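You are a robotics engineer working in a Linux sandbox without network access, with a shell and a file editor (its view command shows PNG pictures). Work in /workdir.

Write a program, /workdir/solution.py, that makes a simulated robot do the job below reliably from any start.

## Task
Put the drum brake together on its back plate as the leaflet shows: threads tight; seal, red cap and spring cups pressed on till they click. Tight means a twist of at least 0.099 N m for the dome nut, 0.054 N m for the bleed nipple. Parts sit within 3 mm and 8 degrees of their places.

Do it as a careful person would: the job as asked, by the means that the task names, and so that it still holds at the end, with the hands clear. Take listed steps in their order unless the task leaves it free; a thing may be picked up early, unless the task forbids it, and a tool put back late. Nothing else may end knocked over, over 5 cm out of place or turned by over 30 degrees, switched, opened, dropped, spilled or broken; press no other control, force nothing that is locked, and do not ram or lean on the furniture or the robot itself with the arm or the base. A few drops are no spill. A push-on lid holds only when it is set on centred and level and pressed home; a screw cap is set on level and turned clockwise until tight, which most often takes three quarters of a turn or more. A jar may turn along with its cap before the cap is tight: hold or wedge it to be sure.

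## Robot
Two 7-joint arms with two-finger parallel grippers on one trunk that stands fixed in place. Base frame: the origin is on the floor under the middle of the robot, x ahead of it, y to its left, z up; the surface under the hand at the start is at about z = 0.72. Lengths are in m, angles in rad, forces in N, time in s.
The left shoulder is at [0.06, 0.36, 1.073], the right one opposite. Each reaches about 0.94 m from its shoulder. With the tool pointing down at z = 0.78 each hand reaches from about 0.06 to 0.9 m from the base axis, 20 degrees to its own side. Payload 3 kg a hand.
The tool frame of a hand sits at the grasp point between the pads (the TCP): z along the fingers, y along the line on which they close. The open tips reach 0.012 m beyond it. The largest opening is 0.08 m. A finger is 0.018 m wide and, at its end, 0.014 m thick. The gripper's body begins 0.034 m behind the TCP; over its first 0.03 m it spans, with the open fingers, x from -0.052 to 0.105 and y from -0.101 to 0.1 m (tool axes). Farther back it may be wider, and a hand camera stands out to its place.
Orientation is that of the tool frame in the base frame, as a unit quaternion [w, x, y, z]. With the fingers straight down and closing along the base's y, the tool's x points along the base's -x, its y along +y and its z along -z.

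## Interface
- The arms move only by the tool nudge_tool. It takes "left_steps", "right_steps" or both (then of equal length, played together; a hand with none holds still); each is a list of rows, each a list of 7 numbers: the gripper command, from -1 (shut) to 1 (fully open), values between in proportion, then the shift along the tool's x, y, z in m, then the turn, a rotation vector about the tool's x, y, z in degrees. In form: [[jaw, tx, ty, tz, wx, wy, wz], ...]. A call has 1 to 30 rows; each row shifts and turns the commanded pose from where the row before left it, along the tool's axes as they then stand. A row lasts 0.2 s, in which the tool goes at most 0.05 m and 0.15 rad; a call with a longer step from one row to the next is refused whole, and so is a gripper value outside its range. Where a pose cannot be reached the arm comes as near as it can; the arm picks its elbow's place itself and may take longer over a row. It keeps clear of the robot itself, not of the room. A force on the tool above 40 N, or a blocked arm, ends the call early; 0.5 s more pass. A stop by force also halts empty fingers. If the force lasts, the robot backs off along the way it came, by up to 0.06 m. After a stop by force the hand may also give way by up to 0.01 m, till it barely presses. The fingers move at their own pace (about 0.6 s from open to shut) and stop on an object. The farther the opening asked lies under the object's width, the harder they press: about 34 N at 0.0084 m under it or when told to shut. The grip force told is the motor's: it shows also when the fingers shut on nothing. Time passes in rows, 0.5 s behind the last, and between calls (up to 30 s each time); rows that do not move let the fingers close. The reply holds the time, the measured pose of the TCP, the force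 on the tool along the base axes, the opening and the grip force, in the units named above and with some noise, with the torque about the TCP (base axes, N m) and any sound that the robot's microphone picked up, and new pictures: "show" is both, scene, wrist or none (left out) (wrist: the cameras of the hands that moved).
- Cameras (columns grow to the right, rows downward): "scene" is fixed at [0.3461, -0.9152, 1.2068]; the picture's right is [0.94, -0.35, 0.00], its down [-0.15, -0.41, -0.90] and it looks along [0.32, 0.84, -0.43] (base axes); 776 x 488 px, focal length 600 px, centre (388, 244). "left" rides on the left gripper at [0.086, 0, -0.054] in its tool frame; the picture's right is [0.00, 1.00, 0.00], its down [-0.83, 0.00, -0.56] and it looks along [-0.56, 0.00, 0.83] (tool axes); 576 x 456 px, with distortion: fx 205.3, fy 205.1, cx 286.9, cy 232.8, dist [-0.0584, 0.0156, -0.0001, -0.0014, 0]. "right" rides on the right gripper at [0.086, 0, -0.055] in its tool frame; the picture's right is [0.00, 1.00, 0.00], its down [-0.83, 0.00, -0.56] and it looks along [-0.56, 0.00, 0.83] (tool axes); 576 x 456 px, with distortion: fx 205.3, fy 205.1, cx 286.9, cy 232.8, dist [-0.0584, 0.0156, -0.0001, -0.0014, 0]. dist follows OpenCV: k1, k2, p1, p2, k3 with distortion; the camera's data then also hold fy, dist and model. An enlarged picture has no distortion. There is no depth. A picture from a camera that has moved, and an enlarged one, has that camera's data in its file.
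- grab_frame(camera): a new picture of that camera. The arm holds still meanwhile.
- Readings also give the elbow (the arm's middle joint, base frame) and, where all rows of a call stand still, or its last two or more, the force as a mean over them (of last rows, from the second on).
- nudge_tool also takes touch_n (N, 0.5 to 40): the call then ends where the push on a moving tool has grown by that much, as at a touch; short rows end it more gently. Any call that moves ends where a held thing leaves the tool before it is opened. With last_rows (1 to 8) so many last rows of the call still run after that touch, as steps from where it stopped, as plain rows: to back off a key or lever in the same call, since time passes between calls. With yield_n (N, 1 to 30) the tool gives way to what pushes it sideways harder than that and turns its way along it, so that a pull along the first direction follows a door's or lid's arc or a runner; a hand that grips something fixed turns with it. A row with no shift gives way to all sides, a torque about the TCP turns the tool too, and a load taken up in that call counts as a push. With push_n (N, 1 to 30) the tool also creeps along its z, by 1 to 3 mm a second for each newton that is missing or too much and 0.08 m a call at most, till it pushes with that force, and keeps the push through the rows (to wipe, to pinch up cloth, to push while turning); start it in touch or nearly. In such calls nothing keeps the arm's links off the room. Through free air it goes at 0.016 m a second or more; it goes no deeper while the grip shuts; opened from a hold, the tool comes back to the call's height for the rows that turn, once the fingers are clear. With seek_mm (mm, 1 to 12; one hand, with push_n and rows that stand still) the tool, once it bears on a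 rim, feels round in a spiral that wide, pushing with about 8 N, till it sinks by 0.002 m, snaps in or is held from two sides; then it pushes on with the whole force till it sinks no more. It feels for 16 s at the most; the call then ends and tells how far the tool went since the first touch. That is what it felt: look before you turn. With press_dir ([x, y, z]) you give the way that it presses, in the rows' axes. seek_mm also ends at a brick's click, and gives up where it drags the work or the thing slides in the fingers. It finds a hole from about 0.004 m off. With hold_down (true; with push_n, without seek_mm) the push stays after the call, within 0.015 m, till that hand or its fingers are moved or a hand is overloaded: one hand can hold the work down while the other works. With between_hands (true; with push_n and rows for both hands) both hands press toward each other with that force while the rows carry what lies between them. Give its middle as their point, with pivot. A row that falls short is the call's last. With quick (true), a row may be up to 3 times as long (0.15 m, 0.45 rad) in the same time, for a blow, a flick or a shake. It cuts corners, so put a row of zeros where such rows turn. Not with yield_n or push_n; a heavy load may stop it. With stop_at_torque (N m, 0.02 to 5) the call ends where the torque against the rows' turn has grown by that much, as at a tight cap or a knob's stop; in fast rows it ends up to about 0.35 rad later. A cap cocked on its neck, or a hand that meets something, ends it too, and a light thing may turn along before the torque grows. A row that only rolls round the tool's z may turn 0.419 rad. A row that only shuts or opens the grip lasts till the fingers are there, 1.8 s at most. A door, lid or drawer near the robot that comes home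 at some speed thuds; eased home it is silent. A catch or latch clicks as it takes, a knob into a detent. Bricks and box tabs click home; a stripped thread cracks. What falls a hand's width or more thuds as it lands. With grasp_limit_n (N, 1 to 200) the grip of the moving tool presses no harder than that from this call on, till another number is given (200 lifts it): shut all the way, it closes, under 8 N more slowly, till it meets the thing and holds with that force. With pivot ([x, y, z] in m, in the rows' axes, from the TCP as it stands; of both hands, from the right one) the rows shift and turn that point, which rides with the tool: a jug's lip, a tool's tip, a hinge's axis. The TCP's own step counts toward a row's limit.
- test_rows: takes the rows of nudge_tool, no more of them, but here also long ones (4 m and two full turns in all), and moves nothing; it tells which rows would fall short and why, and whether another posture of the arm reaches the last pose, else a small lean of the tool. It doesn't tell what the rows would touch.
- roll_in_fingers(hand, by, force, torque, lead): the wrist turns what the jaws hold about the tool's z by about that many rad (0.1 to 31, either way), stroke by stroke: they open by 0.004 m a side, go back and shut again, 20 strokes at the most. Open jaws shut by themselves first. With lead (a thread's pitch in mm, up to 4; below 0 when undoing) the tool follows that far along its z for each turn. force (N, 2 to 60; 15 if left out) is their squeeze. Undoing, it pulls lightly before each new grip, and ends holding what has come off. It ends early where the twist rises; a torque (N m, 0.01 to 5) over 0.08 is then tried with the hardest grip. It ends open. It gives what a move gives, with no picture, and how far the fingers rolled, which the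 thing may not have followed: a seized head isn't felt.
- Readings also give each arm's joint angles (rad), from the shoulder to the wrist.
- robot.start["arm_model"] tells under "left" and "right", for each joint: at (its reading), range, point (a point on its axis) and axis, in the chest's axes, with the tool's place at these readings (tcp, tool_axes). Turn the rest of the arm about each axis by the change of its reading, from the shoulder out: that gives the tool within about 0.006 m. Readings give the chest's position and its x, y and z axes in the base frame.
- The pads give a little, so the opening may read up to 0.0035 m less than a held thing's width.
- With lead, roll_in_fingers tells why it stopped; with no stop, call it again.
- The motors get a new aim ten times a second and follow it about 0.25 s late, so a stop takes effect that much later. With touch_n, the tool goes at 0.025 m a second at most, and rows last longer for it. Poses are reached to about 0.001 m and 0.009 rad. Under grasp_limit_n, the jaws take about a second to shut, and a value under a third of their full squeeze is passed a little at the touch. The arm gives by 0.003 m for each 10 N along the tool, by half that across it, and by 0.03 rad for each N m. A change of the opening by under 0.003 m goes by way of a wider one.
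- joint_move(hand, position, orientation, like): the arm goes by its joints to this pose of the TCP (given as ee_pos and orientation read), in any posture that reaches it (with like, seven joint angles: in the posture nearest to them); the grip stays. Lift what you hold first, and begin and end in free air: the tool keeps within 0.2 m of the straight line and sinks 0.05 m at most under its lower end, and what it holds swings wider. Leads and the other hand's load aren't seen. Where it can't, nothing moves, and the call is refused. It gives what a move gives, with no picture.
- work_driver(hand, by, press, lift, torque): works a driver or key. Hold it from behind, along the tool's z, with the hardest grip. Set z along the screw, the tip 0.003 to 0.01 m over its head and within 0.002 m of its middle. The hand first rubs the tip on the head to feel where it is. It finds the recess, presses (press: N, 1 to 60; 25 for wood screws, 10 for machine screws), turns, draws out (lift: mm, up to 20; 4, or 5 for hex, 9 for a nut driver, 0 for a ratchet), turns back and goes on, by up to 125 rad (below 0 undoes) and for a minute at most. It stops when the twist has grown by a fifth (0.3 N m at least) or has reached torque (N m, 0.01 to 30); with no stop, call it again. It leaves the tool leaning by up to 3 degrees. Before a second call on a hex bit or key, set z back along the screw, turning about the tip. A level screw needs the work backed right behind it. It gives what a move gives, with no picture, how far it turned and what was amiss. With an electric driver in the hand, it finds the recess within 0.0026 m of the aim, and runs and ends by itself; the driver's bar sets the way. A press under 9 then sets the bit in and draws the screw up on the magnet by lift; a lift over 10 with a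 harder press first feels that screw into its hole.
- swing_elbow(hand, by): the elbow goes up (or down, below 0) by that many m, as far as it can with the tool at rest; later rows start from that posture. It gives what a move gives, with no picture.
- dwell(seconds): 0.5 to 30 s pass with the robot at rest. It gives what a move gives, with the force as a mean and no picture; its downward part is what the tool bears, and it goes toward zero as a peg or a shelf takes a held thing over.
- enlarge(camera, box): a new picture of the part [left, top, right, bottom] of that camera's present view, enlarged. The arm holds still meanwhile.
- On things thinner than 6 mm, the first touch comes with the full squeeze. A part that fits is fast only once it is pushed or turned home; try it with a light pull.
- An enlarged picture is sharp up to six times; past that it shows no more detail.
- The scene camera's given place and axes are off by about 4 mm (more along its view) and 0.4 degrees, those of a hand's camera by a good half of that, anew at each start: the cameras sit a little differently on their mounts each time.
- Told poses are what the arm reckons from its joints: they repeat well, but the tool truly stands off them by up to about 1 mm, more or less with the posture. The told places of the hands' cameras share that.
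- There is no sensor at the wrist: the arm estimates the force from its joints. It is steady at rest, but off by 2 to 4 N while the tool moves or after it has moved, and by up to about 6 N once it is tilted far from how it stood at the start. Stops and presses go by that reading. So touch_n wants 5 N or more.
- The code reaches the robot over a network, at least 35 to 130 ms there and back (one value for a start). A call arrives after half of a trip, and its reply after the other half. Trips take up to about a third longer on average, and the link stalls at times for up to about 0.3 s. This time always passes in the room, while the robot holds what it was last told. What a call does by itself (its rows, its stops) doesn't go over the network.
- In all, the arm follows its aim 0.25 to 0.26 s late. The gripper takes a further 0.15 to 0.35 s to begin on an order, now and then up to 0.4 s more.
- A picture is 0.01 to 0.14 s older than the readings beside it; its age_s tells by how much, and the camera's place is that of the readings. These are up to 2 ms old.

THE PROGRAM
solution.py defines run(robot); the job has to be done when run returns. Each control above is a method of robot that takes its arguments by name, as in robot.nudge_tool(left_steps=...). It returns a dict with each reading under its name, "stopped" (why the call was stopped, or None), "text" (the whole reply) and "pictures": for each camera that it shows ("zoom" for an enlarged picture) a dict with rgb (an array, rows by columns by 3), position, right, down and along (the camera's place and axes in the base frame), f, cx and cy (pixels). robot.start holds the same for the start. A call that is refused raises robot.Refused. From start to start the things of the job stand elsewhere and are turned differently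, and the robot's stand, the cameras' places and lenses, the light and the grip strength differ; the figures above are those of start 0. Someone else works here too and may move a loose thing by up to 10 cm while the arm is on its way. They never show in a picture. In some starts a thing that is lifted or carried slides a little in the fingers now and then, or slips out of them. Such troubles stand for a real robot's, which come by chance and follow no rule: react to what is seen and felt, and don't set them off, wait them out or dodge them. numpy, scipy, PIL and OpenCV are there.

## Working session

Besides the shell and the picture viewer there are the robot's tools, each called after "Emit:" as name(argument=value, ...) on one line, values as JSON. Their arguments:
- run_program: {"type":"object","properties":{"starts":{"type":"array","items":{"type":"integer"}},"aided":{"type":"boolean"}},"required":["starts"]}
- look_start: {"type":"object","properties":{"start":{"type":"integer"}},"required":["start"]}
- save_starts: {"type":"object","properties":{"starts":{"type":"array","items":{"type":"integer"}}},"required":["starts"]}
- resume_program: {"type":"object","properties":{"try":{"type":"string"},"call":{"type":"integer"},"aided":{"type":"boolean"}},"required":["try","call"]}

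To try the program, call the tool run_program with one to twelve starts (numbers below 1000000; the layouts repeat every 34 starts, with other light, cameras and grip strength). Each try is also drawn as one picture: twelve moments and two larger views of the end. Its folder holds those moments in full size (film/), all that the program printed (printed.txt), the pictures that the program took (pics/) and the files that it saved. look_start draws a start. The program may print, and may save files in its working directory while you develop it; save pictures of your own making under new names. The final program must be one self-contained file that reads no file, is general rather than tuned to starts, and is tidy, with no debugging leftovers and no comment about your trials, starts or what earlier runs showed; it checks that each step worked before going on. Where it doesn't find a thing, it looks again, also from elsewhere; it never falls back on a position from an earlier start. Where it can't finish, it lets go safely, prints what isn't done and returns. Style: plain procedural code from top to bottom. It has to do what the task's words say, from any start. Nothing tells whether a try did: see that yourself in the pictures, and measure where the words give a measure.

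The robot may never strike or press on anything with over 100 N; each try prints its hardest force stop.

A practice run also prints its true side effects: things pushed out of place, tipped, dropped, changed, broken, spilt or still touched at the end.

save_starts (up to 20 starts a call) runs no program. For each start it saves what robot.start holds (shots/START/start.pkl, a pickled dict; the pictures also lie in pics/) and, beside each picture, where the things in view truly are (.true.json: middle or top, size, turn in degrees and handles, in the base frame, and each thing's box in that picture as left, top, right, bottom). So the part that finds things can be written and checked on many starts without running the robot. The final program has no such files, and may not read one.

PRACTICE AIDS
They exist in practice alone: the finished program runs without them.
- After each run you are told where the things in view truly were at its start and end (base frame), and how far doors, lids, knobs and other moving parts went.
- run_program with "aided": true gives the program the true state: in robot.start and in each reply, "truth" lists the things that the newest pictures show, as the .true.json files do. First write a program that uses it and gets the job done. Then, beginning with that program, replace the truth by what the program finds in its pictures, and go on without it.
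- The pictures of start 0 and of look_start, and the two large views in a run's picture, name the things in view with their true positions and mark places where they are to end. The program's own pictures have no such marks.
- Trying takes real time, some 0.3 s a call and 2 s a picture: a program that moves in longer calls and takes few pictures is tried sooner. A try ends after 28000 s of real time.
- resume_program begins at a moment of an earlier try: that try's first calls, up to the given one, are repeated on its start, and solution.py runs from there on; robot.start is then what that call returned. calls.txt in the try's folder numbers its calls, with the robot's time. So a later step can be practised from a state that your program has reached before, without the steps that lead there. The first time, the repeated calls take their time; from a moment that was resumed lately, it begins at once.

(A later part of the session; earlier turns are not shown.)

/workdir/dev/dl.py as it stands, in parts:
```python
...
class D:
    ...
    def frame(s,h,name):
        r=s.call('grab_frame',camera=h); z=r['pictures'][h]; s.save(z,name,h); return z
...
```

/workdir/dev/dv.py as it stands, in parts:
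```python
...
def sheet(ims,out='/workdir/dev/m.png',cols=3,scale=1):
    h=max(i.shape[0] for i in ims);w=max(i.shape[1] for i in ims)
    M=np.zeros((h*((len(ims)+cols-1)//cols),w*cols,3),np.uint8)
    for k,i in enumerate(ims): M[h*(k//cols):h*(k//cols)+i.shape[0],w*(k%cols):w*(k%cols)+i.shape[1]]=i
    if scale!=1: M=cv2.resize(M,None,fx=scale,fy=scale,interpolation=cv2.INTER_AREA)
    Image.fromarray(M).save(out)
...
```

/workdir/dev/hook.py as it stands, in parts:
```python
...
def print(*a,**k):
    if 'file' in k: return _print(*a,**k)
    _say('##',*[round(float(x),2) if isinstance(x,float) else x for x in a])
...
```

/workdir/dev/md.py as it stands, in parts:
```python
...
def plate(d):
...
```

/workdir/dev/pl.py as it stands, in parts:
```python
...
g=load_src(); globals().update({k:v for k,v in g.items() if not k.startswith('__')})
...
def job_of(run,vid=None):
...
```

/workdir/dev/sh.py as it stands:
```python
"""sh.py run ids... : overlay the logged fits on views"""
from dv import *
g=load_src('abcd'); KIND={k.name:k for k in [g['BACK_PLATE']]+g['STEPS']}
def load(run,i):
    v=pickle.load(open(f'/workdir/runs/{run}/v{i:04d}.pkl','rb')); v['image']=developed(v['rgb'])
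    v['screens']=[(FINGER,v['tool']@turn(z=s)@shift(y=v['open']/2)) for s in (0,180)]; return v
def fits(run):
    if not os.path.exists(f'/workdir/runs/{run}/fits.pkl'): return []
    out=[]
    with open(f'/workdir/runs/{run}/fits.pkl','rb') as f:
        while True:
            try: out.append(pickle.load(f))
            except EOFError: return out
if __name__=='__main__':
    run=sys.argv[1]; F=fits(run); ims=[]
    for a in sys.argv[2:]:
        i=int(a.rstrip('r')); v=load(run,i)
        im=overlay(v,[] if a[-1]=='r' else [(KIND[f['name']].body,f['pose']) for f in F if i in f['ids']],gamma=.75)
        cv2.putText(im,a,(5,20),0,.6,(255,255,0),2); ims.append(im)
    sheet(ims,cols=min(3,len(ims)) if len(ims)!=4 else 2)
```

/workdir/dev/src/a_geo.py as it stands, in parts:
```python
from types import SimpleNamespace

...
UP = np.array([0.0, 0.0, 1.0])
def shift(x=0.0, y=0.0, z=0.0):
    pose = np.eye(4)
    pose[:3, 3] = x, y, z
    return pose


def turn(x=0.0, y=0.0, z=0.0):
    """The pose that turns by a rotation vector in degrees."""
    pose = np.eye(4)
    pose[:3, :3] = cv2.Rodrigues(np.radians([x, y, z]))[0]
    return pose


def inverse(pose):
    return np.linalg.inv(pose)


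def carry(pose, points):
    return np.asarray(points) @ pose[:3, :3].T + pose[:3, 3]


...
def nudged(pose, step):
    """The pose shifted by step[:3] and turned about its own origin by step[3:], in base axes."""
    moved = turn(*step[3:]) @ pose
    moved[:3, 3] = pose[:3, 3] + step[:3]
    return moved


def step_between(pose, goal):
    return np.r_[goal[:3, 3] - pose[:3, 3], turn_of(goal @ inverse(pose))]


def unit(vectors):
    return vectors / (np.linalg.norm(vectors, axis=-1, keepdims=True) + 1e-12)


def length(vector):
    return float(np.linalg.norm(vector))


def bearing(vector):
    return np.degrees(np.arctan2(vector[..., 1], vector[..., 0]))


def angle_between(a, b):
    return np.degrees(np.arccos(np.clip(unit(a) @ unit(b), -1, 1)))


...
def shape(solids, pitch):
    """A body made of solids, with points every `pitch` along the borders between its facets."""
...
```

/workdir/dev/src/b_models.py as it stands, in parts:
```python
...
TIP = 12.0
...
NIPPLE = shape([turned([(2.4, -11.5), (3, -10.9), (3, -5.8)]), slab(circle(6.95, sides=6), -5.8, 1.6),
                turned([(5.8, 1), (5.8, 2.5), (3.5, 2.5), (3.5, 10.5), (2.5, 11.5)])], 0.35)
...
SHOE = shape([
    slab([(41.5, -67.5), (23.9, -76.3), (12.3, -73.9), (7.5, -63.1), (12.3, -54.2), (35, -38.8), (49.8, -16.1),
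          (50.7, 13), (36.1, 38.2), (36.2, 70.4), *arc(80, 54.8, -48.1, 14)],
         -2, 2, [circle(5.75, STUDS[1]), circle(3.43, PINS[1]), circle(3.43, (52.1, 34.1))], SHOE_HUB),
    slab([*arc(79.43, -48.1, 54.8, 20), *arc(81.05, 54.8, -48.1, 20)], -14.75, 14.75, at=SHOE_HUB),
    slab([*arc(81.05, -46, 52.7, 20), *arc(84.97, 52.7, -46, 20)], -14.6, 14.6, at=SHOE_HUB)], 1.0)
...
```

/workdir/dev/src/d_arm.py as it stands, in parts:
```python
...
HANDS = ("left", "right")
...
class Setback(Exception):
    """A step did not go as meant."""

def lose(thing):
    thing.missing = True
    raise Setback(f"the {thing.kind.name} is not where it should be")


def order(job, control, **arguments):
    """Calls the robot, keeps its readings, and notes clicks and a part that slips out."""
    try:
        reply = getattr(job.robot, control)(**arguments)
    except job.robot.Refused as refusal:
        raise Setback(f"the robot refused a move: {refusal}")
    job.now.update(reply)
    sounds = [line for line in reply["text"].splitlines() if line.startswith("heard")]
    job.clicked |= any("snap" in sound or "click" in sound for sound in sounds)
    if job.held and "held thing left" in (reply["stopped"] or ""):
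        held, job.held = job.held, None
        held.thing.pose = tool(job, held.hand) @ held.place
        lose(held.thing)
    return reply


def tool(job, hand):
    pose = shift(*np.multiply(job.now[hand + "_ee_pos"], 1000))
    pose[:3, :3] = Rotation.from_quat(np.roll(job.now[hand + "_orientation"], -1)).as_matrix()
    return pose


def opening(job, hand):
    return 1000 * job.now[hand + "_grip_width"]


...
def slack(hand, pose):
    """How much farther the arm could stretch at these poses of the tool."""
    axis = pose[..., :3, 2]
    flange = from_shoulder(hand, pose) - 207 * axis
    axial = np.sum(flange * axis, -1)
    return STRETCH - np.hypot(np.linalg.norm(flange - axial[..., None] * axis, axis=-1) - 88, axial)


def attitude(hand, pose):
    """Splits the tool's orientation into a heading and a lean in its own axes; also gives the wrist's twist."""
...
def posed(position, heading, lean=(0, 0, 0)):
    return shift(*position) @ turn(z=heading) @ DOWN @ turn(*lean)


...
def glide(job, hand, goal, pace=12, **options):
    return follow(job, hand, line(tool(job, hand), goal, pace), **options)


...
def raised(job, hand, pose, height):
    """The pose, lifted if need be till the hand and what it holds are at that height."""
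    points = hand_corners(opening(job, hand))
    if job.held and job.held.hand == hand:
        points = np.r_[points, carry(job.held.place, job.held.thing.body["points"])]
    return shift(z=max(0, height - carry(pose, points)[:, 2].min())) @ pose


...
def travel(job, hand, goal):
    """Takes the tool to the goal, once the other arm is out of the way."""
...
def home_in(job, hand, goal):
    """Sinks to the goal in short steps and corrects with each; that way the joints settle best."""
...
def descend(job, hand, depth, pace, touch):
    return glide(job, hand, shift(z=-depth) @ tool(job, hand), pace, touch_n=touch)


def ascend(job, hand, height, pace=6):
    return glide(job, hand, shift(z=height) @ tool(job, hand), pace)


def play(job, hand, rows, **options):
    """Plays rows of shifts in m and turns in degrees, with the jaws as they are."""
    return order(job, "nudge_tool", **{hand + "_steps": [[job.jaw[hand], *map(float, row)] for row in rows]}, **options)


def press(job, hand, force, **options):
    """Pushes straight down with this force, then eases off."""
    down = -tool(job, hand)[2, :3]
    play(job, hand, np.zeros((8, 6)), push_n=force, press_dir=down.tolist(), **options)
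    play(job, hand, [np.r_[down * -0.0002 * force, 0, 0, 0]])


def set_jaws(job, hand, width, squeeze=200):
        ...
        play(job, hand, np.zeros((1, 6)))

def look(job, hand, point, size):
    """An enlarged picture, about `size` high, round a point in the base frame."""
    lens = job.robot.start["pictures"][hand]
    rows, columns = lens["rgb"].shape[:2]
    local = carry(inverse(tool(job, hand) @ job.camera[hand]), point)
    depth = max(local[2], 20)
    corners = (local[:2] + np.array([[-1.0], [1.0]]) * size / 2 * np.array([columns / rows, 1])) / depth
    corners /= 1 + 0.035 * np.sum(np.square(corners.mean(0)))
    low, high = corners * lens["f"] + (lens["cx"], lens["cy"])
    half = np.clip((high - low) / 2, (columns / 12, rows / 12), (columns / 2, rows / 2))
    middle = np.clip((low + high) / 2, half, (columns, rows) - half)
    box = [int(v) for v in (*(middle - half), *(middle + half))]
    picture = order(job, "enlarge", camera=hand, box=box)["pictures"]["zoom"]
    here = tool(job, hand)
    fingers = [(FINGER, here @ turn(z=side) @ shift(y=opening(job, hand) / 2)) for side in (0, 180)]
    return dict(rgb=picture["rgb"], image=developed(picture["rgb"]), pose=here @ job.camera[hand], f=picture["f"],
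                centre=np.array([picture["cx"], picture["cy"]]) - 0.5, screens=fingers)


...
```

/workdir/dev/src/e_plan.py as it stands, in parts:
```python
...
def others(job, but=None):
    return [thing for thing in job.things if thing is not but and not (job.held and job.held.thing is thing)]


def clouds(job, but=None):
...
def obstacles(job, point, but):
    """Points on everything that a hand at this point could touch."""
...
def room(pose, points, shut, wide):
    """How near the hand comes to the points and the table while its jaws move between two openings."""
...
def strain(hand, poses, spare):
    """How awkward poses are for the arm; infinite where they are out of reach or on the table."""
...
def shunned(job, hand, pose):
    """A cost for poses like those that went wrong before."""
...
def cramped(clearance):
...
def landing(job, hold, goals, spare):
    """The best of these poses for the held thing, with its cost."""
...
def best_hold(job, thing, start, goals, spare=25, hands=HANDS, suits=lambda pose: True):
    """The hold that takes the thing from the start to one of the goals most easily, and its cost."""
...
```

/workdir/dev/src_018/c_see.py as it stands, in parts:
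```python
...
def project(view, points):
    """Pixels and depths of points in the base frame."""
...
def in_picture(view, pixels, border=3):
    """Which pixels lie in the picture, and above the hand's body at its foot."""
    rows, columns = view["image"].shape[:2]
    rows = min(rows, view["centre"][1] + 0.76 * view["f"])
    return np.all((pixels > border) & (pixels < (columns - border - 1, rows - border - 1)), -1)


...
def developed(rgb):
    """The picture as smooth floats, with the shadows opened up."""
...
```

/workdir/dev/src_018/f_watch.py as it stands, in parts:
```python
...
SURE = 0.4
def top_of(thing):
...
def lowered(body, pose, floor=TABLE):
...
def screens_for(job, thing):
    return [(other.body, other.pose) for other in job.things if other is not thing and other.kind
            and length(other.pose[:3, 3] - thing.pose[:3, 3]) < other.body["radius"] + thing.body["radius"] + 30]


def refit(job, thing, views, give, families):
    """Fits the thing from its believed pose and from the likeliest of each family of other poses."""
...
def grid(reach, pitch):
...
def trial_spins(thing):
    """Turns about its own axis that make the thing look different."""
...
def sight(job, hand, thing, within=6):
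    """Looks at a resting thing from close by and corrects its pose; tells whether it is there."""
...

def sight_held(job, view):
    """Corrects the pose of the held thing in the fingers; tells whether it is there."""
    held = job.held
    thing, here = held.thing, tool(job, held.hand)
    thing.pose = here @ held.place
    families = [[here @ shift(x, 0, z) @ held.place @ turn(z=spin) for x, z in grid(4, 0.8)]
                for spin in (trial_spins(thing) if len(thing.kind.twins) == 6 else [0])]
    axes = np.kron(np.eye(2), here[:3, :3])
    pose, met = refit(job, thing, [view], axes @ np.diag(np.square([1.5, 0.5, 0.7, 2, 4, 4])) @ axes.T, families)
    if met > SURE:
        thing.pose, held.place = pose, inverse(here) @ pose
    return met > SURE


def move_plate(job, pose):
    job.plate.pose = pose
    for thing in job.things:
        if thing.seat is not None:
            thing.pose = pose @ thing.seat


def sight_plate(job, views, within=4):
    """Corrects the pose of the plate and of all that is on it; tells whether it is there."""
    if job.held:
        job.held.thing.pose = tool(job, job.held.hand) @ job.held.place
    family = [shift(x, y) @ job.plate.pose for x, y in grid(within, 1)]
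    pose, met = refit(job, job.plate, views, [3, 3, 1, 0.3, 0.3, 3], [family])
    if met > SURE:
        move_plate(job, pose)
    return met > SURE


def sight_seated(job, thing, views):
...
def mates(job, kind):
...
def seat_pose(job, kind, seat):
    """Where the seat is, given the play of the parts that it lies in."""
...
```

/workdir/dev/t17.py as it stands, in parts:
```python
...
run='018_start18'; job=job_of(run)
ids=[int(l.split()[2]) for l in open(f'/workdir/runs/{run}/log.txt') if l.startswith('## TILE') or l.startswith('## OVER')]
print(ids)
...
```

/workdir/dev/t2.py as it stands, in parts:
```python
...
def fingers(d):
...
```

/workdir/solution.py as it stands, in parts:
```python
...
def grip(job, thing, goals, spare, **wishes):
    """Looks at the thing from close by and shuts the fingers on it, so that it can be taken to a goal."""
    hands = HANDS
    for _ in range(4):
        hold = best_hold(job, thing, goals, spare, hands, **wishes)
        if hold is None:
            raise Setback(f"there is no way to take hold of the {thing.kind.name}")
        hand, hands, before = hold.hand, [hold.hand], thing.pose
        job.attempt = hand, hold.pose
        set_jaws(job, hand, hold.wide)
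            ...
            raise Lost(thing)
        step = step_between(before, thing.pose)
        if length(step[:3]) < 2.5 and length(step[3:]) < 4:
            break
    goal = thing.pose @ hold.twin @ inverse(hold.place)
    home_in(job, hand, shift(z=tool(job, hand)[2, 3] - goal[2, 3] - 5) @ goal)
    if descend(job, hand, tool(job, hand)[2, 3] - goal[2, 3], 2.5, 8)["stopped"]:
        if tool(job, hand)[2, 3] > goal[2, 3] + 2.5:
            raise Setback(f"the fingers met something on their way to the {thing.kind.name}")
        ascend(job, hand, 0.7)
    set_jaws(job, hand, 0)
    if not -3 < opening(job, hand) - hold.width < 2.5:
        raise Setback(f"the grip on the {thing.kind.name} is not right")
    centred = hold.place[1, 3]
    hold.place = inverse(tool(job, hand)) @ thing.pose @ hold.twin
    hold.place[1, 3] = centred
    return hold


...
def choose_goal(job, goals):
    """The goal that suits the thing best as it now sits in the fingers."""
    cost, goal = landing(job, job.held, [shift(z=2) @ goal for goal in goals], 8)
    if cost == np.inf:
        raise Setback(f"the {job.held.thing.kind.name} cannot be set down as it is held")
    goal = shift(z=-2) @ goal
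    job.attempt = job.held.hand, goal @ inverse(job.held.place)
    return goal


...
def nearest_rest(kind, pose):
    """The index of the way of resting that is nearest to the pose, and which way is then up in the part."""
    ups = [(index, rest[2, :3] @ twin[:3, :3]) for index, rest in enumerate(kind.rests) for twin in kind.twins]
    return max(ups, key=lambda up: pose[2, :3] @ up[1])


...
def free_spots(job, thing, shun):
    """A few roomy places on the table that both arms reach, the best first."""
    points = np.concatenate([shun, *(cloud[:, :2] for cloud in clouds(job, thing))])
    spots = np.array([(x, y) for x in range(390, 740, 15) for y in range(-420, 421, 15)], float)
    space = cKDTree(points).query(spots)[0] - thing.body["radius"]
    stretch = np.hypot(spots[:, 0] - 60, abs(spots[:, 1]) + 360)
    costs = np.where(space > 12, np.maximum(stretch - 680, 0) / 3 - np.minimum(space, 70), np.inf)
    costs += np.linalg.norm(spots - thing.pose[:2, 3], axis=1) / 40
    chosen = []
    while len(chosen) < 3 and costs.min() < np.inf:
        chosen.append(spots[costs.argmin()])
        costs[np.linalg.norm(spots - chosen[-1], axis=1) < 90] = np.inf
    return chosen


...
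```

```bash
cd /workdir/dev; python3 - <<'EOF'
s=open('src/e_plan.py').read()
s=s.replace('''    return [thing for thing in job.things if thing is not but and not (job.held and job.held.thing is thing)]
''','''    """The things that are known to lie on the table or the plate."""
    held = job.held and job.held.thing
    return [thing for thing in job.things if not (thing is but or thing is held or thing.missing)]
''')
open('src/e_plan.py','w').write(s)

s=open('src/f_watch.py').read()
s=s.replace('''    return [(other.body, other.pose) for other in job.things if other is not thing and other.kind
''','''    return [(other.body, other.pose) for other in job.things if other is not thing and not other.missing and other.kind.grasps
''')
i=s.index('def sight_held'); j=s.index('def move_plate')
s=s[:i]+'''def sight_held(job, view):
    """Corrects the pose of the held thing in the fingers; tells whether it is there.

    A thing slides along the fingers, and the camera judges depth poorly, so a shift across them needs good evidence.
    """
    held = job.held
    thing, here = held.thing, tool(job, held.hand)
    thing.pose = here @ held.gripped
    axes = np.kron(np.eye(2), here[:3, :3])
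    fits = []
    for across, give in ([0], 0.1), (np.arange(-4, 4.1, 0.8), 1.5):
        families = [[here @ shift(x, 0, z) @ held.gripped @ turn(z=spin) for x in across for z in np.arange(-3, 9, 0.6)]
                    for spin in (trial_spins(thing) if len(thing.kind.twins) == 6 else [0])]
        spread = axes @ np.diag(np.square([give, 0.5, 0.7, 2, 4, 4])) @ axes.T
        fits.append(refit(job, thing, [view], spread, families))
    (along, met_along), (free, met_free) = fits
    trusted = met_free > met_along + 0.1 or length(step_between(along, free)[:3]) < 1.2
    pose, met = (free, met_free) if trusted else (along, met_along)
    if met > SURE:
        thing.pose, held.place = pose, inverse(here) @ pose
    return met > SURE


'''+s[j:]
s+='''

def on_seat(job, thing, seat, height):
    """Whether the thing is in line with its seat, and less than this height above it."""
    goal = seat_pose(job, thing.kind, seat)
    step = min((step_between(goal @ twin, thing.pose) for twin in thing.kind.twins), key=lambda step: length(step[3:]))
    askew = length(step[3:5] if len(thing.kind.twins) > 2 else step[3:])
    return length(step[:2]) < 2.6 and -3 < step[2] < height and askew < 6


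def check_seat(job, thing, seat, height):
    """Draws the hand back and makes sure that the thing is on its seat."""
    hand, on_plate = job.busy, inverse(job.plate.pose) @ thing.pose
    ascend(job, hand, 25)
    views = [look(job, hand, thing.pose[:3, 3], 2 * thing.body["radius"] + 20), look_plate(job, hand)]
    if not sight_plate(job, views):
        thing.missing = True
        lose(job.plate)
    thing.pose = job.plate.pose @ on_plate
    families = [[shift(x, y) @ thing.pose @ turn(z=spin) for x, y in grid(3, 1)] for spin in trial_spins(thing)]
    thing.pose, met = refit(job, thing, views[:1], [1.5, 1.5, 0.6, 3, 3, 6], families)
    if met < SURE or not on_seat(job, thing, seat, height):
        raise Setback(f"the {thing.kind.name} is not on its seat")
'''
s=s.replace('''def sight_plate(job''','''def look_plate(job, hand):
    return look(job, hand, carry(job.plate.pose, (0, 0, 30)), 210)


def sight_plate(job''')
open('src/f_watch.py','w').write(s)

s=open('src/a_geo.py').read()
s=s.replace('from types import','from itertools import product\nfrom types import')
open('src/a_geo.py','w').write(s)
EOF
cat > src/h_handle.py <<'EOF'

# ---------------------------------------------------------------- picking up and setting down


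def note_attempt(job, hand, thing, pose):
    job.attempt = SimpleNamespace(hand=hand, thing=thing, pose=pose)


def grip(job, thing, goals, **wishes):
    """Looks at the thing from close by and shuts the fingers on it, so that it can be taken to a goal."""
    hands = HANDS
    for _ in range(4):
        _, hold = best_hold(job, thing, thing.pose, goals, hands=hands, **wishes)
        if hold is None:
            lose(thing, "cannot be taken hold of")
        hand, hands, before = hold.hand, [hold.hand], thing.pose
        note_attempt(job, hand, thing, hold.pose)
        set_jaws(job, hand, hold.wide)
        travel(job, hand, raised(job, hand, shift(z=16) @ hold.pose, min(top_of(thing), hold.pose[2, 3]) + 8))
        if not sight(job, hand, thing):
            lose(thing)
        step = step_between(before, thing.pose)
        if length(step[:3]) < 2.5 and length(step[3:]) < 4:
            break
    goal = thing.pose @ hold.twin @ inverse(hold.place)
    home_in(job, hand, shift(z=tool(job, hand)[2, 3] - goal[2, 3] - 5) @ goal)
    if descend(job, hand, tool(job, hand)[2, 3] - goal[2, 3], 2.5, 8)["stopped"]:
        if tool(job, hand)[2, 3] > goal[2, 3] + 2.5:
            raise Setback(f"the fingers met something on their way to the {thing.kind.name}")
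        ascend(job, hand, 0.7)
    set_jaws(job, hand, hold.shut)
    if not -3 < opening(job, hand) - hold.width < 2.5:
        raise Setback(f"the grip on the {thing.kind.name} is not right")
    hold.pose, centred = tool(job, hand), hold.place[1, 3]
    hold.gripped = hold.place = inverse(hold.pose) @ thing.pose @ hold.twin
    hold.place[1, 3] = centred
    return hold


def take(job, thing, goals):
    job.held = grip(job, thing, goals)
    ascend(job, job.held.hand, 22, 4)
    check_held(job, look_held(job))


def look_held(job):
    held = job.held
    return look(job, held.hand, (tool(job, held.hand) @ held.place)[:3, 3], 2 * held.thing.body["radius"] + 26)


def check_held(job, view):
    held = job.held
    if opening(job, held.hand) < held.width - 3:
        job.held = None
        lose(held.thing, "has slipped out")
    if not held.shut and not sight_held(job, view):
        lose(held.thing, "has shifted in the fingers")


def release(job):
    held, job.held = job.held, None
    held.thing.pose = tool(job, held.hand) @ held.place
    set_jaws(job, held.hand, held.width + 6)


def put_back(job):
    """Returns the held thing to where it was taken from."""
    held = job.held
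    travel(job, held.hand, shift(z=25) @ held.pose)
    home_in(job, held.hand, shift(z=15) @ held.pose)
    descend(job, held.hand, tool(job, held.hand)[2, 3] - held.pose[2, 3], 1.5, 5)
    release(job)


def height_over(job, goal):
    return (tool(job, job.held.hand) @ job.held.place)[2, 3] - goal[2, 3]


def choose_goal(job, goals):
    """The goal that suits the thing best as it now sits in the fingers."""
    held = job.held
    _, goal = landing(job, held, [shift(z=2) @ goal for goal in goals], 8)
    if goal is None:
        lose(held.thing, "cannot be set down as it is held")
    goal = shift(z=-2) @ goal
    note_attempt(job, held.hand, held.thing, goal @ inverse(held.place))
    return goal


def set_down(job, goals):
    hand, thing = job.held.hand, job.held.thing
    goal = choose_goal(job, goals)
    travel(job, hand, shift(z=14) @ goal @ inverse(job.held.place))
    check_held(job, look_held(job))
    home_in(job, hand, shift(z=8) @ goal @ inverse(job.held.place))
    descend(job, hand, height_over(job, goal) + 2.5, 1, 5)
    release(job)
    ascend(job, hand, 30)
    thing.pose = lowered(thing.body, at_rest(thing.kind, thing.pose))
    if not sight(job, hand, thing):
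        lose(thing)


def nearest_rest(kind, pose):
    """The index of the way of resting that is nearest to the pose, and which way is then up in the part."""
    ups = [(index, rest[2, :3] @ twin[:3, :3]) for index, rest in enumerate(kind.rests) for twin in kind.twins]
    return max(ups, key=lambda up: pose[2, :3] @ up[1])


def at_rest(kind, pose):
    up = pose[:3, :3] @ nearest_rest(kind, pose)[1]
    return nudged(pose, np.r_[0, 0, 0, unit(np.cross(up, UP)) * angle_between(up, UP)])


def free_spots(job, thing, shun):
    """A few roomy places on the table that both arms reach, the best first."""
    points = np.concatenate([shun, *(cloud[:, :2] for cloud in clouds(job, thing))])
    spots = np.array([(x, y) for x in range(390, 740, 15) for y in range(-420, 421, 15)], float)
    space = cKDTree(points).query(spots)[0] - thing.body["radius"]
    stretch = np.hypot(spots[:, 0] - 60, abs(spots[:, 1]) + 360)
    costs = np.where(space > 12, np.maximum(stretch - 680, 0) / 3 - np.minimum(space, 70), np.inf)
    costs += np.linalg.norm(spots - thing.pose[:2, 3], axis=1) / 40
    chosen = []
    while len(chosen) < 3 and costs.min() < np.inf:
        chosen.append(spots[costs.argmin()])
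        costs[np.linalg.norm(spots - chosen[-1], axis=1) < 90] = np.inf
    return chosen


def standings(kind, spot, rest, yaws=range(0, 360, 30)):
    return [lowered(kind.body, shift(*spot) @ turn(z=yaw) @ rest) for yaw in yaws]


def ways_to_leave(kind, spot, index, tipped, yaws=range(0, 360, 30)):
    """Poses for letting go of a part at this spot; a stout one may be left tipped, to fall into its rest."""
    tilts = (10, 22) if tipped and len(kind.twins) > 2 and kind.body is not NIPPLE else (0,)
    return [pose @ twin for tilt in tilts for pose in standings(kind, spot, turn(x=tilt) @ kind.rests[index], yaws)
            for twin in kind.twins[::2 if len(kind.twins) > 6 else 1]]


def onward_cost(job, thing, start, goals, index):
    """The cost of getting the thing from this rest to a goal, or else to the next handier rest."""
    cost, _ = best_hold(job, thing, start, goals)
    if cost == np.inf and index and thing.body is not SHOE:
        cost = 40 + best_hold(job, thing, start, ways_to_leave(thing.kind, start[:2, 3], index - 1, True))[0]
    return cost


def restand(job, thing, goals=(), limit=np.inf, shun=np.empty((0, 2))):
    """Moves the thing to a free spot, from where a goal costs less than the limit; tells whether there was one."""
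    kind = thing.kind
    present = nearest_rest(kind, thing.pose)[0]
    for index, spot in product([present] if kind.body is SHOE else range(present + 1), free_spots(job, thing, shun)):
        places = ways_to_leave(kind, spot, index, index < present)
        if goals and best_hold(job, thing, thing.pose, places)[1]:
            costs = np.array([onward_cost(job, thing, start, goals, index)
                              for start in standings(kind, spot, kind.rests[index])])
            yaws = 30 * np.flatnonzero(costs < min(limit, costs.min() + 4))
            places = ways_to_leave(kind, spot, index, index < present, yaws)
        if places and best_hold(job, thing, thing.pose, places)[1]:
            take(job, thing, places)
            set_down(job, places)
            return True
    return False


def fetch(job, thing, goals):
    """Picks the thing up so that it can go to a goal, after setting it down in handier ways if need be."""
    for _ in range(4):
        cost, _ = best_hold(job, thing, thing.pose, goals)
        if cost < 14 or not restand(job, thing, goals, cost - 2):
            break
    take(job, thing, goals)
EOF
cat > src/i_fit.py <<'EOF'

# ---------------------------------------------------------------- fitting a part

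SEATED = 1.8


def seat_goals(job, kind, seat):
    """The poses in which the part may be let go at its seat; a thread is let go as soon as it is set on."""
    pose = shift(z=kind.entry - 1 if kind.torque else 0) @ seat_pose(job, kind, seat)
    return [pose @ twin for twin in kind.twins]


def line_up(job, seat):
    """Brings the held part just over its seat by sight, and returns its pose at the seat."""
    held = job.held
    hand, kind = held.hand, held.thing.kind
    twin = inverse(seat_goals(job, kind, seat)[0]) @ choose_goal(job, seat_goals(job, kind, seat))
    for _ in range(4):
        hover = shift(z=kind.entry + 11) @ seat_pose(job, kind, seat) @ twin @ inverse(held.place)
        travel(job, hand, hover)
        views = [look_held(job), look_plate(job, hand)]
        check_held(job, views[0])
        if not sight_plate(job, views):
            lose(job.plate)
        for mate in mates(job, kind):
            sight_seated(job, mate, views)
        goal = seat_pose(job, kind, seat) @ twin
        error = step_between(hover, shift(z=kind.entry + 11) @ goal @ inverse(held.place))
        if length(error[:3]) < 2.5 and length(error[3:]) < 3:
            break
    home_in(job, hand, shift(z=kind.entry + 1) @ goal @ inverse(held.place))
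    return goal


def set_on(job, seat):
    """Lowers the held part on to its seat, feels for the way in where it catches, and lets go."""
    hand, kind = job.held.hand, job.held.thing.kind
    goal = line_up(job, seat)
    job.clicked = False
    descend(job, hand, height_over(job, goal) + 3, 1, 6)
    if kind.click and not job.clicked:
        press(job, hand, 10)
    if not kind.torque and not job.clicked and height_over(job, goal) > 2:
        press(job, hand, 8, seek_mm=4)
    for force in (15, 20) if kind.click else () if kind.torque else (12,):
        if not job.clicked and (kind.click or height_over(job, goal) > SEATED):
            press(job, hand, force)
    if not kind.torque and not job.clicked and height_over(job, goal) > 4:
        raise Setback(f"the {kind.name} does not go in")
    release(job)


def upright_hand(job, position):
    """The hand for upright work at this place: the one in use, unless the other reaches it better."""
    return max(HANDS, key=lambda hand: min(slack(hand, posed(position, 0)), 25) + (hand == job.busy))


def press_with_tips(job, thing):
    """Presses a part from above with the fingertips till it clicks."""
    middle = np.r_[thing.pose[:2, 3], top_of(thing) + TIP]
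    hand, width = upright_hand(job, middle), max(0, 2 * thing.body["points"][:, 0].max() - 14)
    points = obstacles(job, middle, thing)
    poses = [posed(middle, heading) for heading in range(0, 360, 15)]
    pose = min(poses, key=lambda pose: strain(hand, pose, 8) + shunned(job, hand, pose)
               + cramped(room(shift(z=-3) @ pose, points, width, width)))
    note_attempt(job, hand, thing, pose)
    set_jaws(job, hand, width)
    travel(job, hand, shift(z=9) @ pose)
    home_in(job, hand, shift(z=2) @ pose)
    descend(job, hand, 14, 1, 6)
    for force in 12, 20, 28:
        if not job.clicked:
            press(job, hand, force)
    if not job.clicked:
        raise Setback(f"the {thing.kind.name} does not click")


def twist(job, hand):
    return attitude(hand, tool(job, hand))[2]


def roll(job, hand, angle, pace, pitch=0.0, **options):
    """Rolls the tool clockwise about its own axis, along a thread of that pitch."""
    count = int(np.ceil(abs(angle) / pace))
    row = 0, 0, pitch * angle / 360 / count / 1000, 0, 0, angle / count
    return play(job, hand, [row] * count, **options)


def stroke(job, hand, kind):
    """Turns the gripped hexagon as far as the wrist goes; tells whether it is so tight that it forces the jaws apart."""
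    least, small_steps = opening(job, hand), 0
    for _ in range(40):
        if small_steps:
            roll(job, hand, 7, 3.5)
            small_steps -= 1
        elif twist(job, hand) > -70:
            reply = roll(job, hand, twist(job, hand) + 85, 8, kind.pitch, stop_at_torque=1.6 * kind.torque)
            small_steps = 4 * bool(reply["stopped"])
        else:
            break
        least = min(least, opening(job, hand))
        if opening(job, hand) > least + 0.5:
            return True
    return False


def screw_in(job, thing, seat):
    """Turns a part that is set on its thread till it is tight, with a grip that gives way at well over that twist."""
    kind, hand = thing.kind, upright_hand(job, thing.pose[:3, 3])
    grasp = min(kind.grasps, key=lambda grasp: grasp.cost + grasp.pose[2, 2])
    squeeze = 2.6 * kind.torque / (grasp.width / 1000 / np.sqrt(3))
    upright = shift(*thing.pose[:3, 3]) @ turn(z=bearing(thing.pose[:3, 0]))
    start = min((upright @ twin @ grasp.pose for twin in kind.twins), key=lambda pose: abs(attitude(hand, pose)[2] - 100))
    note_attempt(job, hand, thing, start)
    set_jaws(job, hand, grasp.width + 10)
    travel(job, hand, shift(z=20) @ start)
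    home_in(job, hand, shift(z=12) @ start)
    descend(job, hand, tool(job, hand)[2, 3] - start[2, 3], 2, 8)
    home = seat_pose(job, kind, seat)[2, 3]
    to_go, sunk = max(thing.pose[2, 3] - home, 0), 0.0
    for _ in range(16):
        set_jaws(job, hand, 0, squeeze)
        if not -2 < opening(job, hand) - grasp.width < 3:
            raise Setback(f"the grip on the {kind.name} is not right")
        before = twist(job, hand)
        tight = stroke(job, hand, kind)
        set_jaws(job, hand, grasp.width + 10)
        if tight:
            thing.pose = shift(*start[:2, 3], home) @ turn(z=bearing(tool(job, hand)[:3, 0]))
            return
        sunk = min(sunk + kind.pitch * (before - twist(job, hand)) / 360, to_go)
        roll(job, hand, -60 * max(round((100 - twist(job, hand)) / 60), 1), 15)
        error = start[:3, 3] - sunk * UP - tool(job, hand)[:3, 3]
        if length(error) > 0.6:
            glide(job, hand, shift(*error * 0.7) @ tool(job, hand))
    raise Setback(f"the {kind.name} does not get tight")


def install(job, thing, seat):
    kind = thing.kind
    height = kind.entry + 1.5 if kind.torque or kind.click else SEATED
    if not on_seat(job, thing, seat, height):
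        fetch(job, thing, seat_goals(job, kind, seat))
        set_on(job, seat)
        check_seat(job, thing, seat, height)
    if kind.torque:
        screw_in(job, thing, seat)
        check_seat(job, thing, seat, SEATED)
    if kind.click and not job.clicked:
        press_with_tips(job, thing)
        thing.pose = seat_pose(job, kind, seat)
        check_seat(job, thing, seat, SEATED)
    thing.seat = inverse(job.plate.pose) @ thing.pose
EOF
python3 - <<'EOF'
s=open('/workdir/dev/src/d_arm.py').read()
s=s.replace('''def lose(thing):
    thing.missing = True
    raise Setback(f"the {thing.kind.name} is not where it should be")''','''def lose(thing, how="is not where it should be"):
    """Gives up the step, so that the thing is looked for anew."""
    thing.missing = True
    raise Setback(f"the {thing.kind.name} {how}")''')
s=s.replace('''        lose(held.thing)
    return reply''','''        lose(held.thing, "has slipped out")
    return reply''')
open('/workdir/dev/src/d_arm.py','w').write(s)
EOF
grep -h 'REFUSED' ../runs/01[789]*/log.txt | cut -c1-160 | sort | uniq -c | sort -rn | head -5; ls ../runs/018_start0 | head -30 | tr '\n' ' '; grep -h 'TILE\|OVER' ../runs/018_start0/log.txt | tr '\n' ' '
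```

```text
      2 REFUSED joint_move Refused('it found no way there; nothing moved')
      1 REFUSED nudge_tool Refused('row 1 steps farther than a row can; nothing moved')
      1 REFUSED nudge_tool Lost('the steady spring is not where it should be')
      1 REFUSED nudge_tool Lost('the hub seal is not where it should be')
calls.txt film film.png fits.pkl log.txt pics printed.txt solution.py v0002.pkl v0003.pkl v0005.pkl v0006.pkl v0009.pkl v0011.pkl v0013.pkl v0015.pkl v0017.pkl v0019.pkl v0021.pkl v0024.pkl v0026.pkl v0028.pkl v0030.pkl v0032.pkl v0034.pkl v0036.pkl v0038.pkl v0040.pkl v0042.pkl v0044.pkl ## TILE 9 ## TILE 11 ## TILE 13 ## TILE 15 ## TILE 17 ## TILE 19 ## OVER 21 ## TILE 24 ## TILE 26 ## TILE 28 ## TILE 30 ## TILE 32 ## TILE 34 ## TILE 36 ## TILE 38 ## TILE 40 ## OVER 42 ## OVER 44 
```

```bash
cd /workdir/dev; grep -l 'steps farther' ../runs/01[789]*/log.txt; grep -h -A12 'steps farther' $(grep -l 'steps farther' ../runs/01[789]*/log.txt) | cut -c1-170 | head -16
cat > t20.py <<'EOF'
from sh import *
def ids(run,tag): return [int(l.split()[2]) for l in open(f'/workdir/runs/{run}/log.txt') if l.startswith('## '+tag)]
if __name__=='__main__':
    ims=[]
    for s in (0,2,3,4,6,7,14,17,18):
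        run=f'018_start{s}'; V=[load(run,i) for i in ids(run,'TILE')]
        X,Y=np.meshgrid(np.arange(1100,250,-2.),np.arange(620,-620,-2.),indexing='ij'); P=np.dstack([X,Y,X*0+725])
        out=np.zeros(X.shape+(3,),np.uint8); best=np.full(X.shape,1e9)
        for v in V:
            px,d=project(v,P); ok=in_picture(v,px); c=np.linalg.norm(px-np.array([288,228]),axis=2)
            im=cv2.remap(v['rgb'],px.astype(np.float32),None,cv2.INTER_AREA); m=ok&(c<best); out[m]=im[m]; best[m]=c[m]
        cv2.putText(out,str(s),(5,20),0,.7,(255,255,0),2); ims.append(out)
    sheet(ims,cols=3,scale=.9)
EOF
python3 t20.py
```

```text
../runs/017_start0/log.txt
REFUSED nudge_tool Refused('row 1 steps farther than a row can; nothing moved')
## CRASH Traceback (most recent call last):
  File "solution.py", line 1248, in run
    try: _run(robot)
         ~~~~^^^^^^^
  File "solution.py", line 1192, in run
    install(job, things[0], seat)
    ~~~~~~~^^^^^^^^^^^^^^^^^^^^^^
  File "solution.py", line 1245, in install
    print('==',thing.kind.name,thing.pose[:3,3].round(),'call',_n[0]); return _install(job,thing,seat)
                                                                              ~~~~~~~~^^^^^^^^^^^^^^^^
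  File "solution.py", line 1117, in install
    screw_in(job, thing, goal)
--
Refused: row 1 steps farther than a row can; nothing moved
```

View /workdir/dev/m.png

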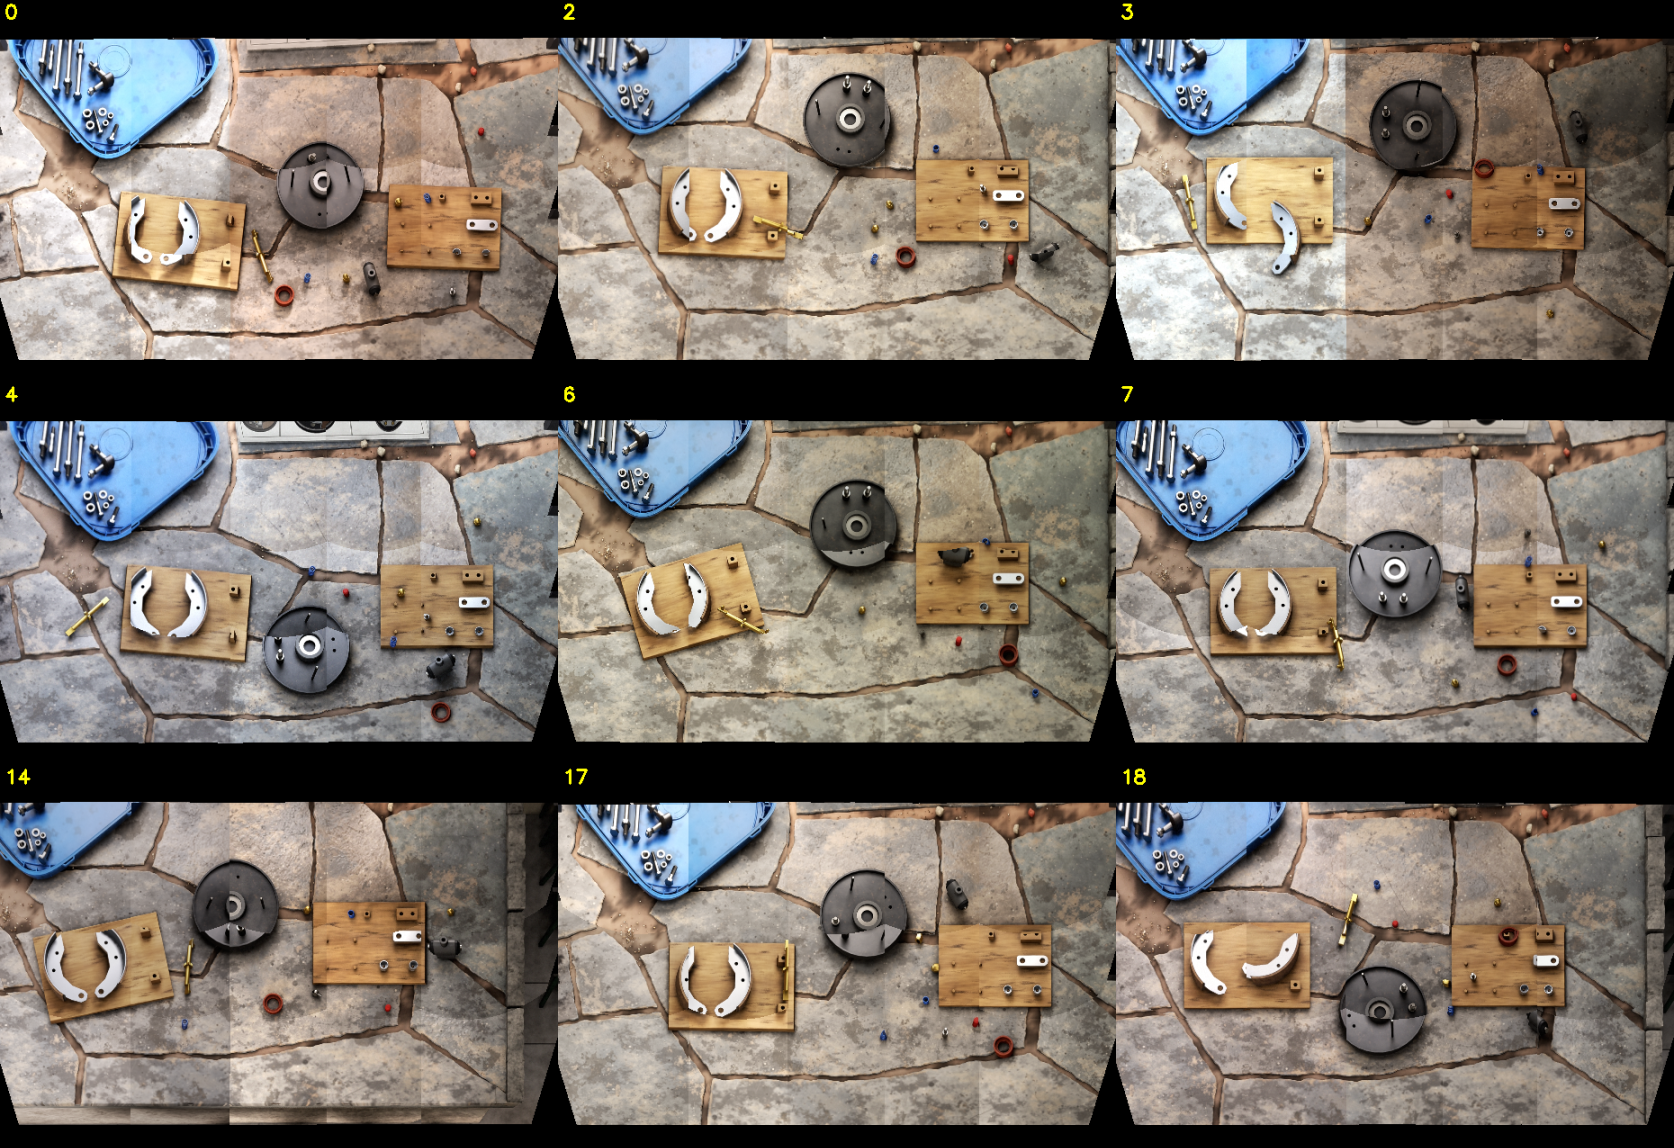

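```bash
cd /workdir/dev; python3 - <<'EOF'
s=open('src/c_see.py').read()
s=s.replace('''    """Which pixels lie in the picture, and above the hand's body at its foot."""
    rows, columns = view["image"].shape[:2]
    rows = min(rows, view["centre"][1] + 0.76 * view["f"])
''','''    rows, columns = view["image"].shape[:2]
''')
open('src/c_see.py','w').write(s)
s=open('src/d_arm.py').read()
s=s.replace('''    """An enlarged picture, about `size` high, round a point in the base frame."""''','''    """An enlarged picture, about `size` high, round a point in the base frame, without the hand's body at its foot."""''')
s=s.replace('''    return dict(rgb=picture["rgb"], image=developed(picture["rgb"]), pose=here @ job.camera[hand], f=picture["f"],''','''    rgb = picture["rgb"][:max(int(picture["cy"] + 0.76 * picture["f"]), 20)]
    return dict(rgb=rgb, image=developed(rgb), pose=here @ job.camera[hand], f=picture["f"],''')
open('src/d_arm.py','w').write(s)
s=open('sh.py').read()
s=s.replace("v['image']=developed(v['rgb'])","v['rgb']=v['rgb'][:max(int(v['centre'][1]+.76*v['f']),20)]; v['image']=developed(v['rgb'])").replace("[g['BACK_PLATE']]+","[g['BACK_PLATE']]+g['BOARDS']+")
open('sh.py','w').write(s)
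EOF
cat > t21.py <<'EOF'
from pl import *
from sh import load
from t20 import ids
from collections import defaultdict
D=defaultdict(list)
for s in (0,2,3,4,6,7,14,17,18,19):
    run=f'018_start{s}'; I=ids(run,'TILE'); job=job_of(run,I[0])
    for i in I:
        v=load(run,i); c=cv2.GaussianBlur(v['rgb'].astype(np.float32),(0,0),.7)+4
        T=-np.diff(c,axis=2)/c.sum(2,keepdims=True); D['table '+v['hand']].append(np.r_[np.median(T.reshape(-1,2),0),0,0,0])
        for t in job.things:
            if abs(t.pose[2,2])<.999: continue
            px=project(v,carry(t.pose,t.body['cloud']*.85))[0]
            if in_picture(v,px).all():
                x,y=np.round(px).astype(int).T; m=c[y,x].mean(0); D[t.kind.name].append(np.r_[-np.diff(m)/m.sum(),np.median(T[y,x],0),np.log(np.median(c[y,x].sum(1))/np.median(c.sum(2)))])
for k,v in D.items():
    v=np.array(v); print(f'{k:16s}{len(v):4d} mean-colour',v[:,:2].mean(0),v[:,:2].std(0),'median',v[:,2:4].mean(0),v[:,2:4].std(0),'logb',v[:,4].mean().round(2),v[:,4].std().round(2))
EOF
python3 t21.py
```

```text
table left        60 mean-colour [0.02 0.02] [0.01 0.01] median [0. 0.] [0. 0.] logb 0.0 0.0
brake shoe        22 mean-colour [0.01 0.  ] [0.01 0.01] median [-0. -0.] [0.01 0.01] logb 0.38 0.13
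table right       90 mean-colour [0.03 0.03] [0.02 0.02] median [0. 0.] [0. 0.] logb 0.0 0.0
anchor link       16 mean-colour [0.01 0.  ] [0.01 0.01] median [ 0. -0.] [0.01 0.01] logb 0.51 0.33
spring cup        61 mean-colour [0.02 0.01] [0.01 0.02] median [0.01 0.  ] [0.01 0.01] logb -0.34 0.21
bleed nipple      23 mean-colour [0.04 0.04] [0.02 0.02] median [0.05 0.05] [0.02 0.02] logb -0.74 0.29
steady spring     54 mean-colour [-0.07 -0.19] [0.03 0.05] median [-0.08 -0.21] [0.03 0.06] logb -0.6 0.16
dome nut          44 mean-colour [0.09 0.17] [0.02 0.02] median [0.12 0.21] [0.03 0.02] logb -0.55 0.12
dust cap          23 mean-colour [0.47 0.02] [0.06 0.01] median [0.52 0.02] [0.04 0.01] logb -0.62 0.13
wheel cylinder    16 mean-colour [0.02 0.01] [0.01 0.02] median [0.02 0.01] [0.01 0.02] logb -0.95 0.21
hub seal          18 mean-colour [0.31 0.07] [0.04 0.01] median [0.34 0.07] [0.04 0.01] logb -1.07 0.19
back plate         7 mean-colour [0.01 0.01] [0.02 0.02] median [0.01 0.01] [0.02 0.02] logb -0.38 0.22
shoe board         3 mean-colour [0.06 0.07] [0.01 0.01] median [0.08 0.1 ] [0.01 0.02] logb 0.02 0.01
adjuster strut     7 mean-colour [0.05 0.12] [0.02 0.03] median [0.07 0.14] [0.02 0.04] logb -0.2 0.18
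spring board       3 mean-colour [0.11 0.11] [0.01 0.  ] median [0.12 0.12] [0. 0.] logb 0.03 0.05
```

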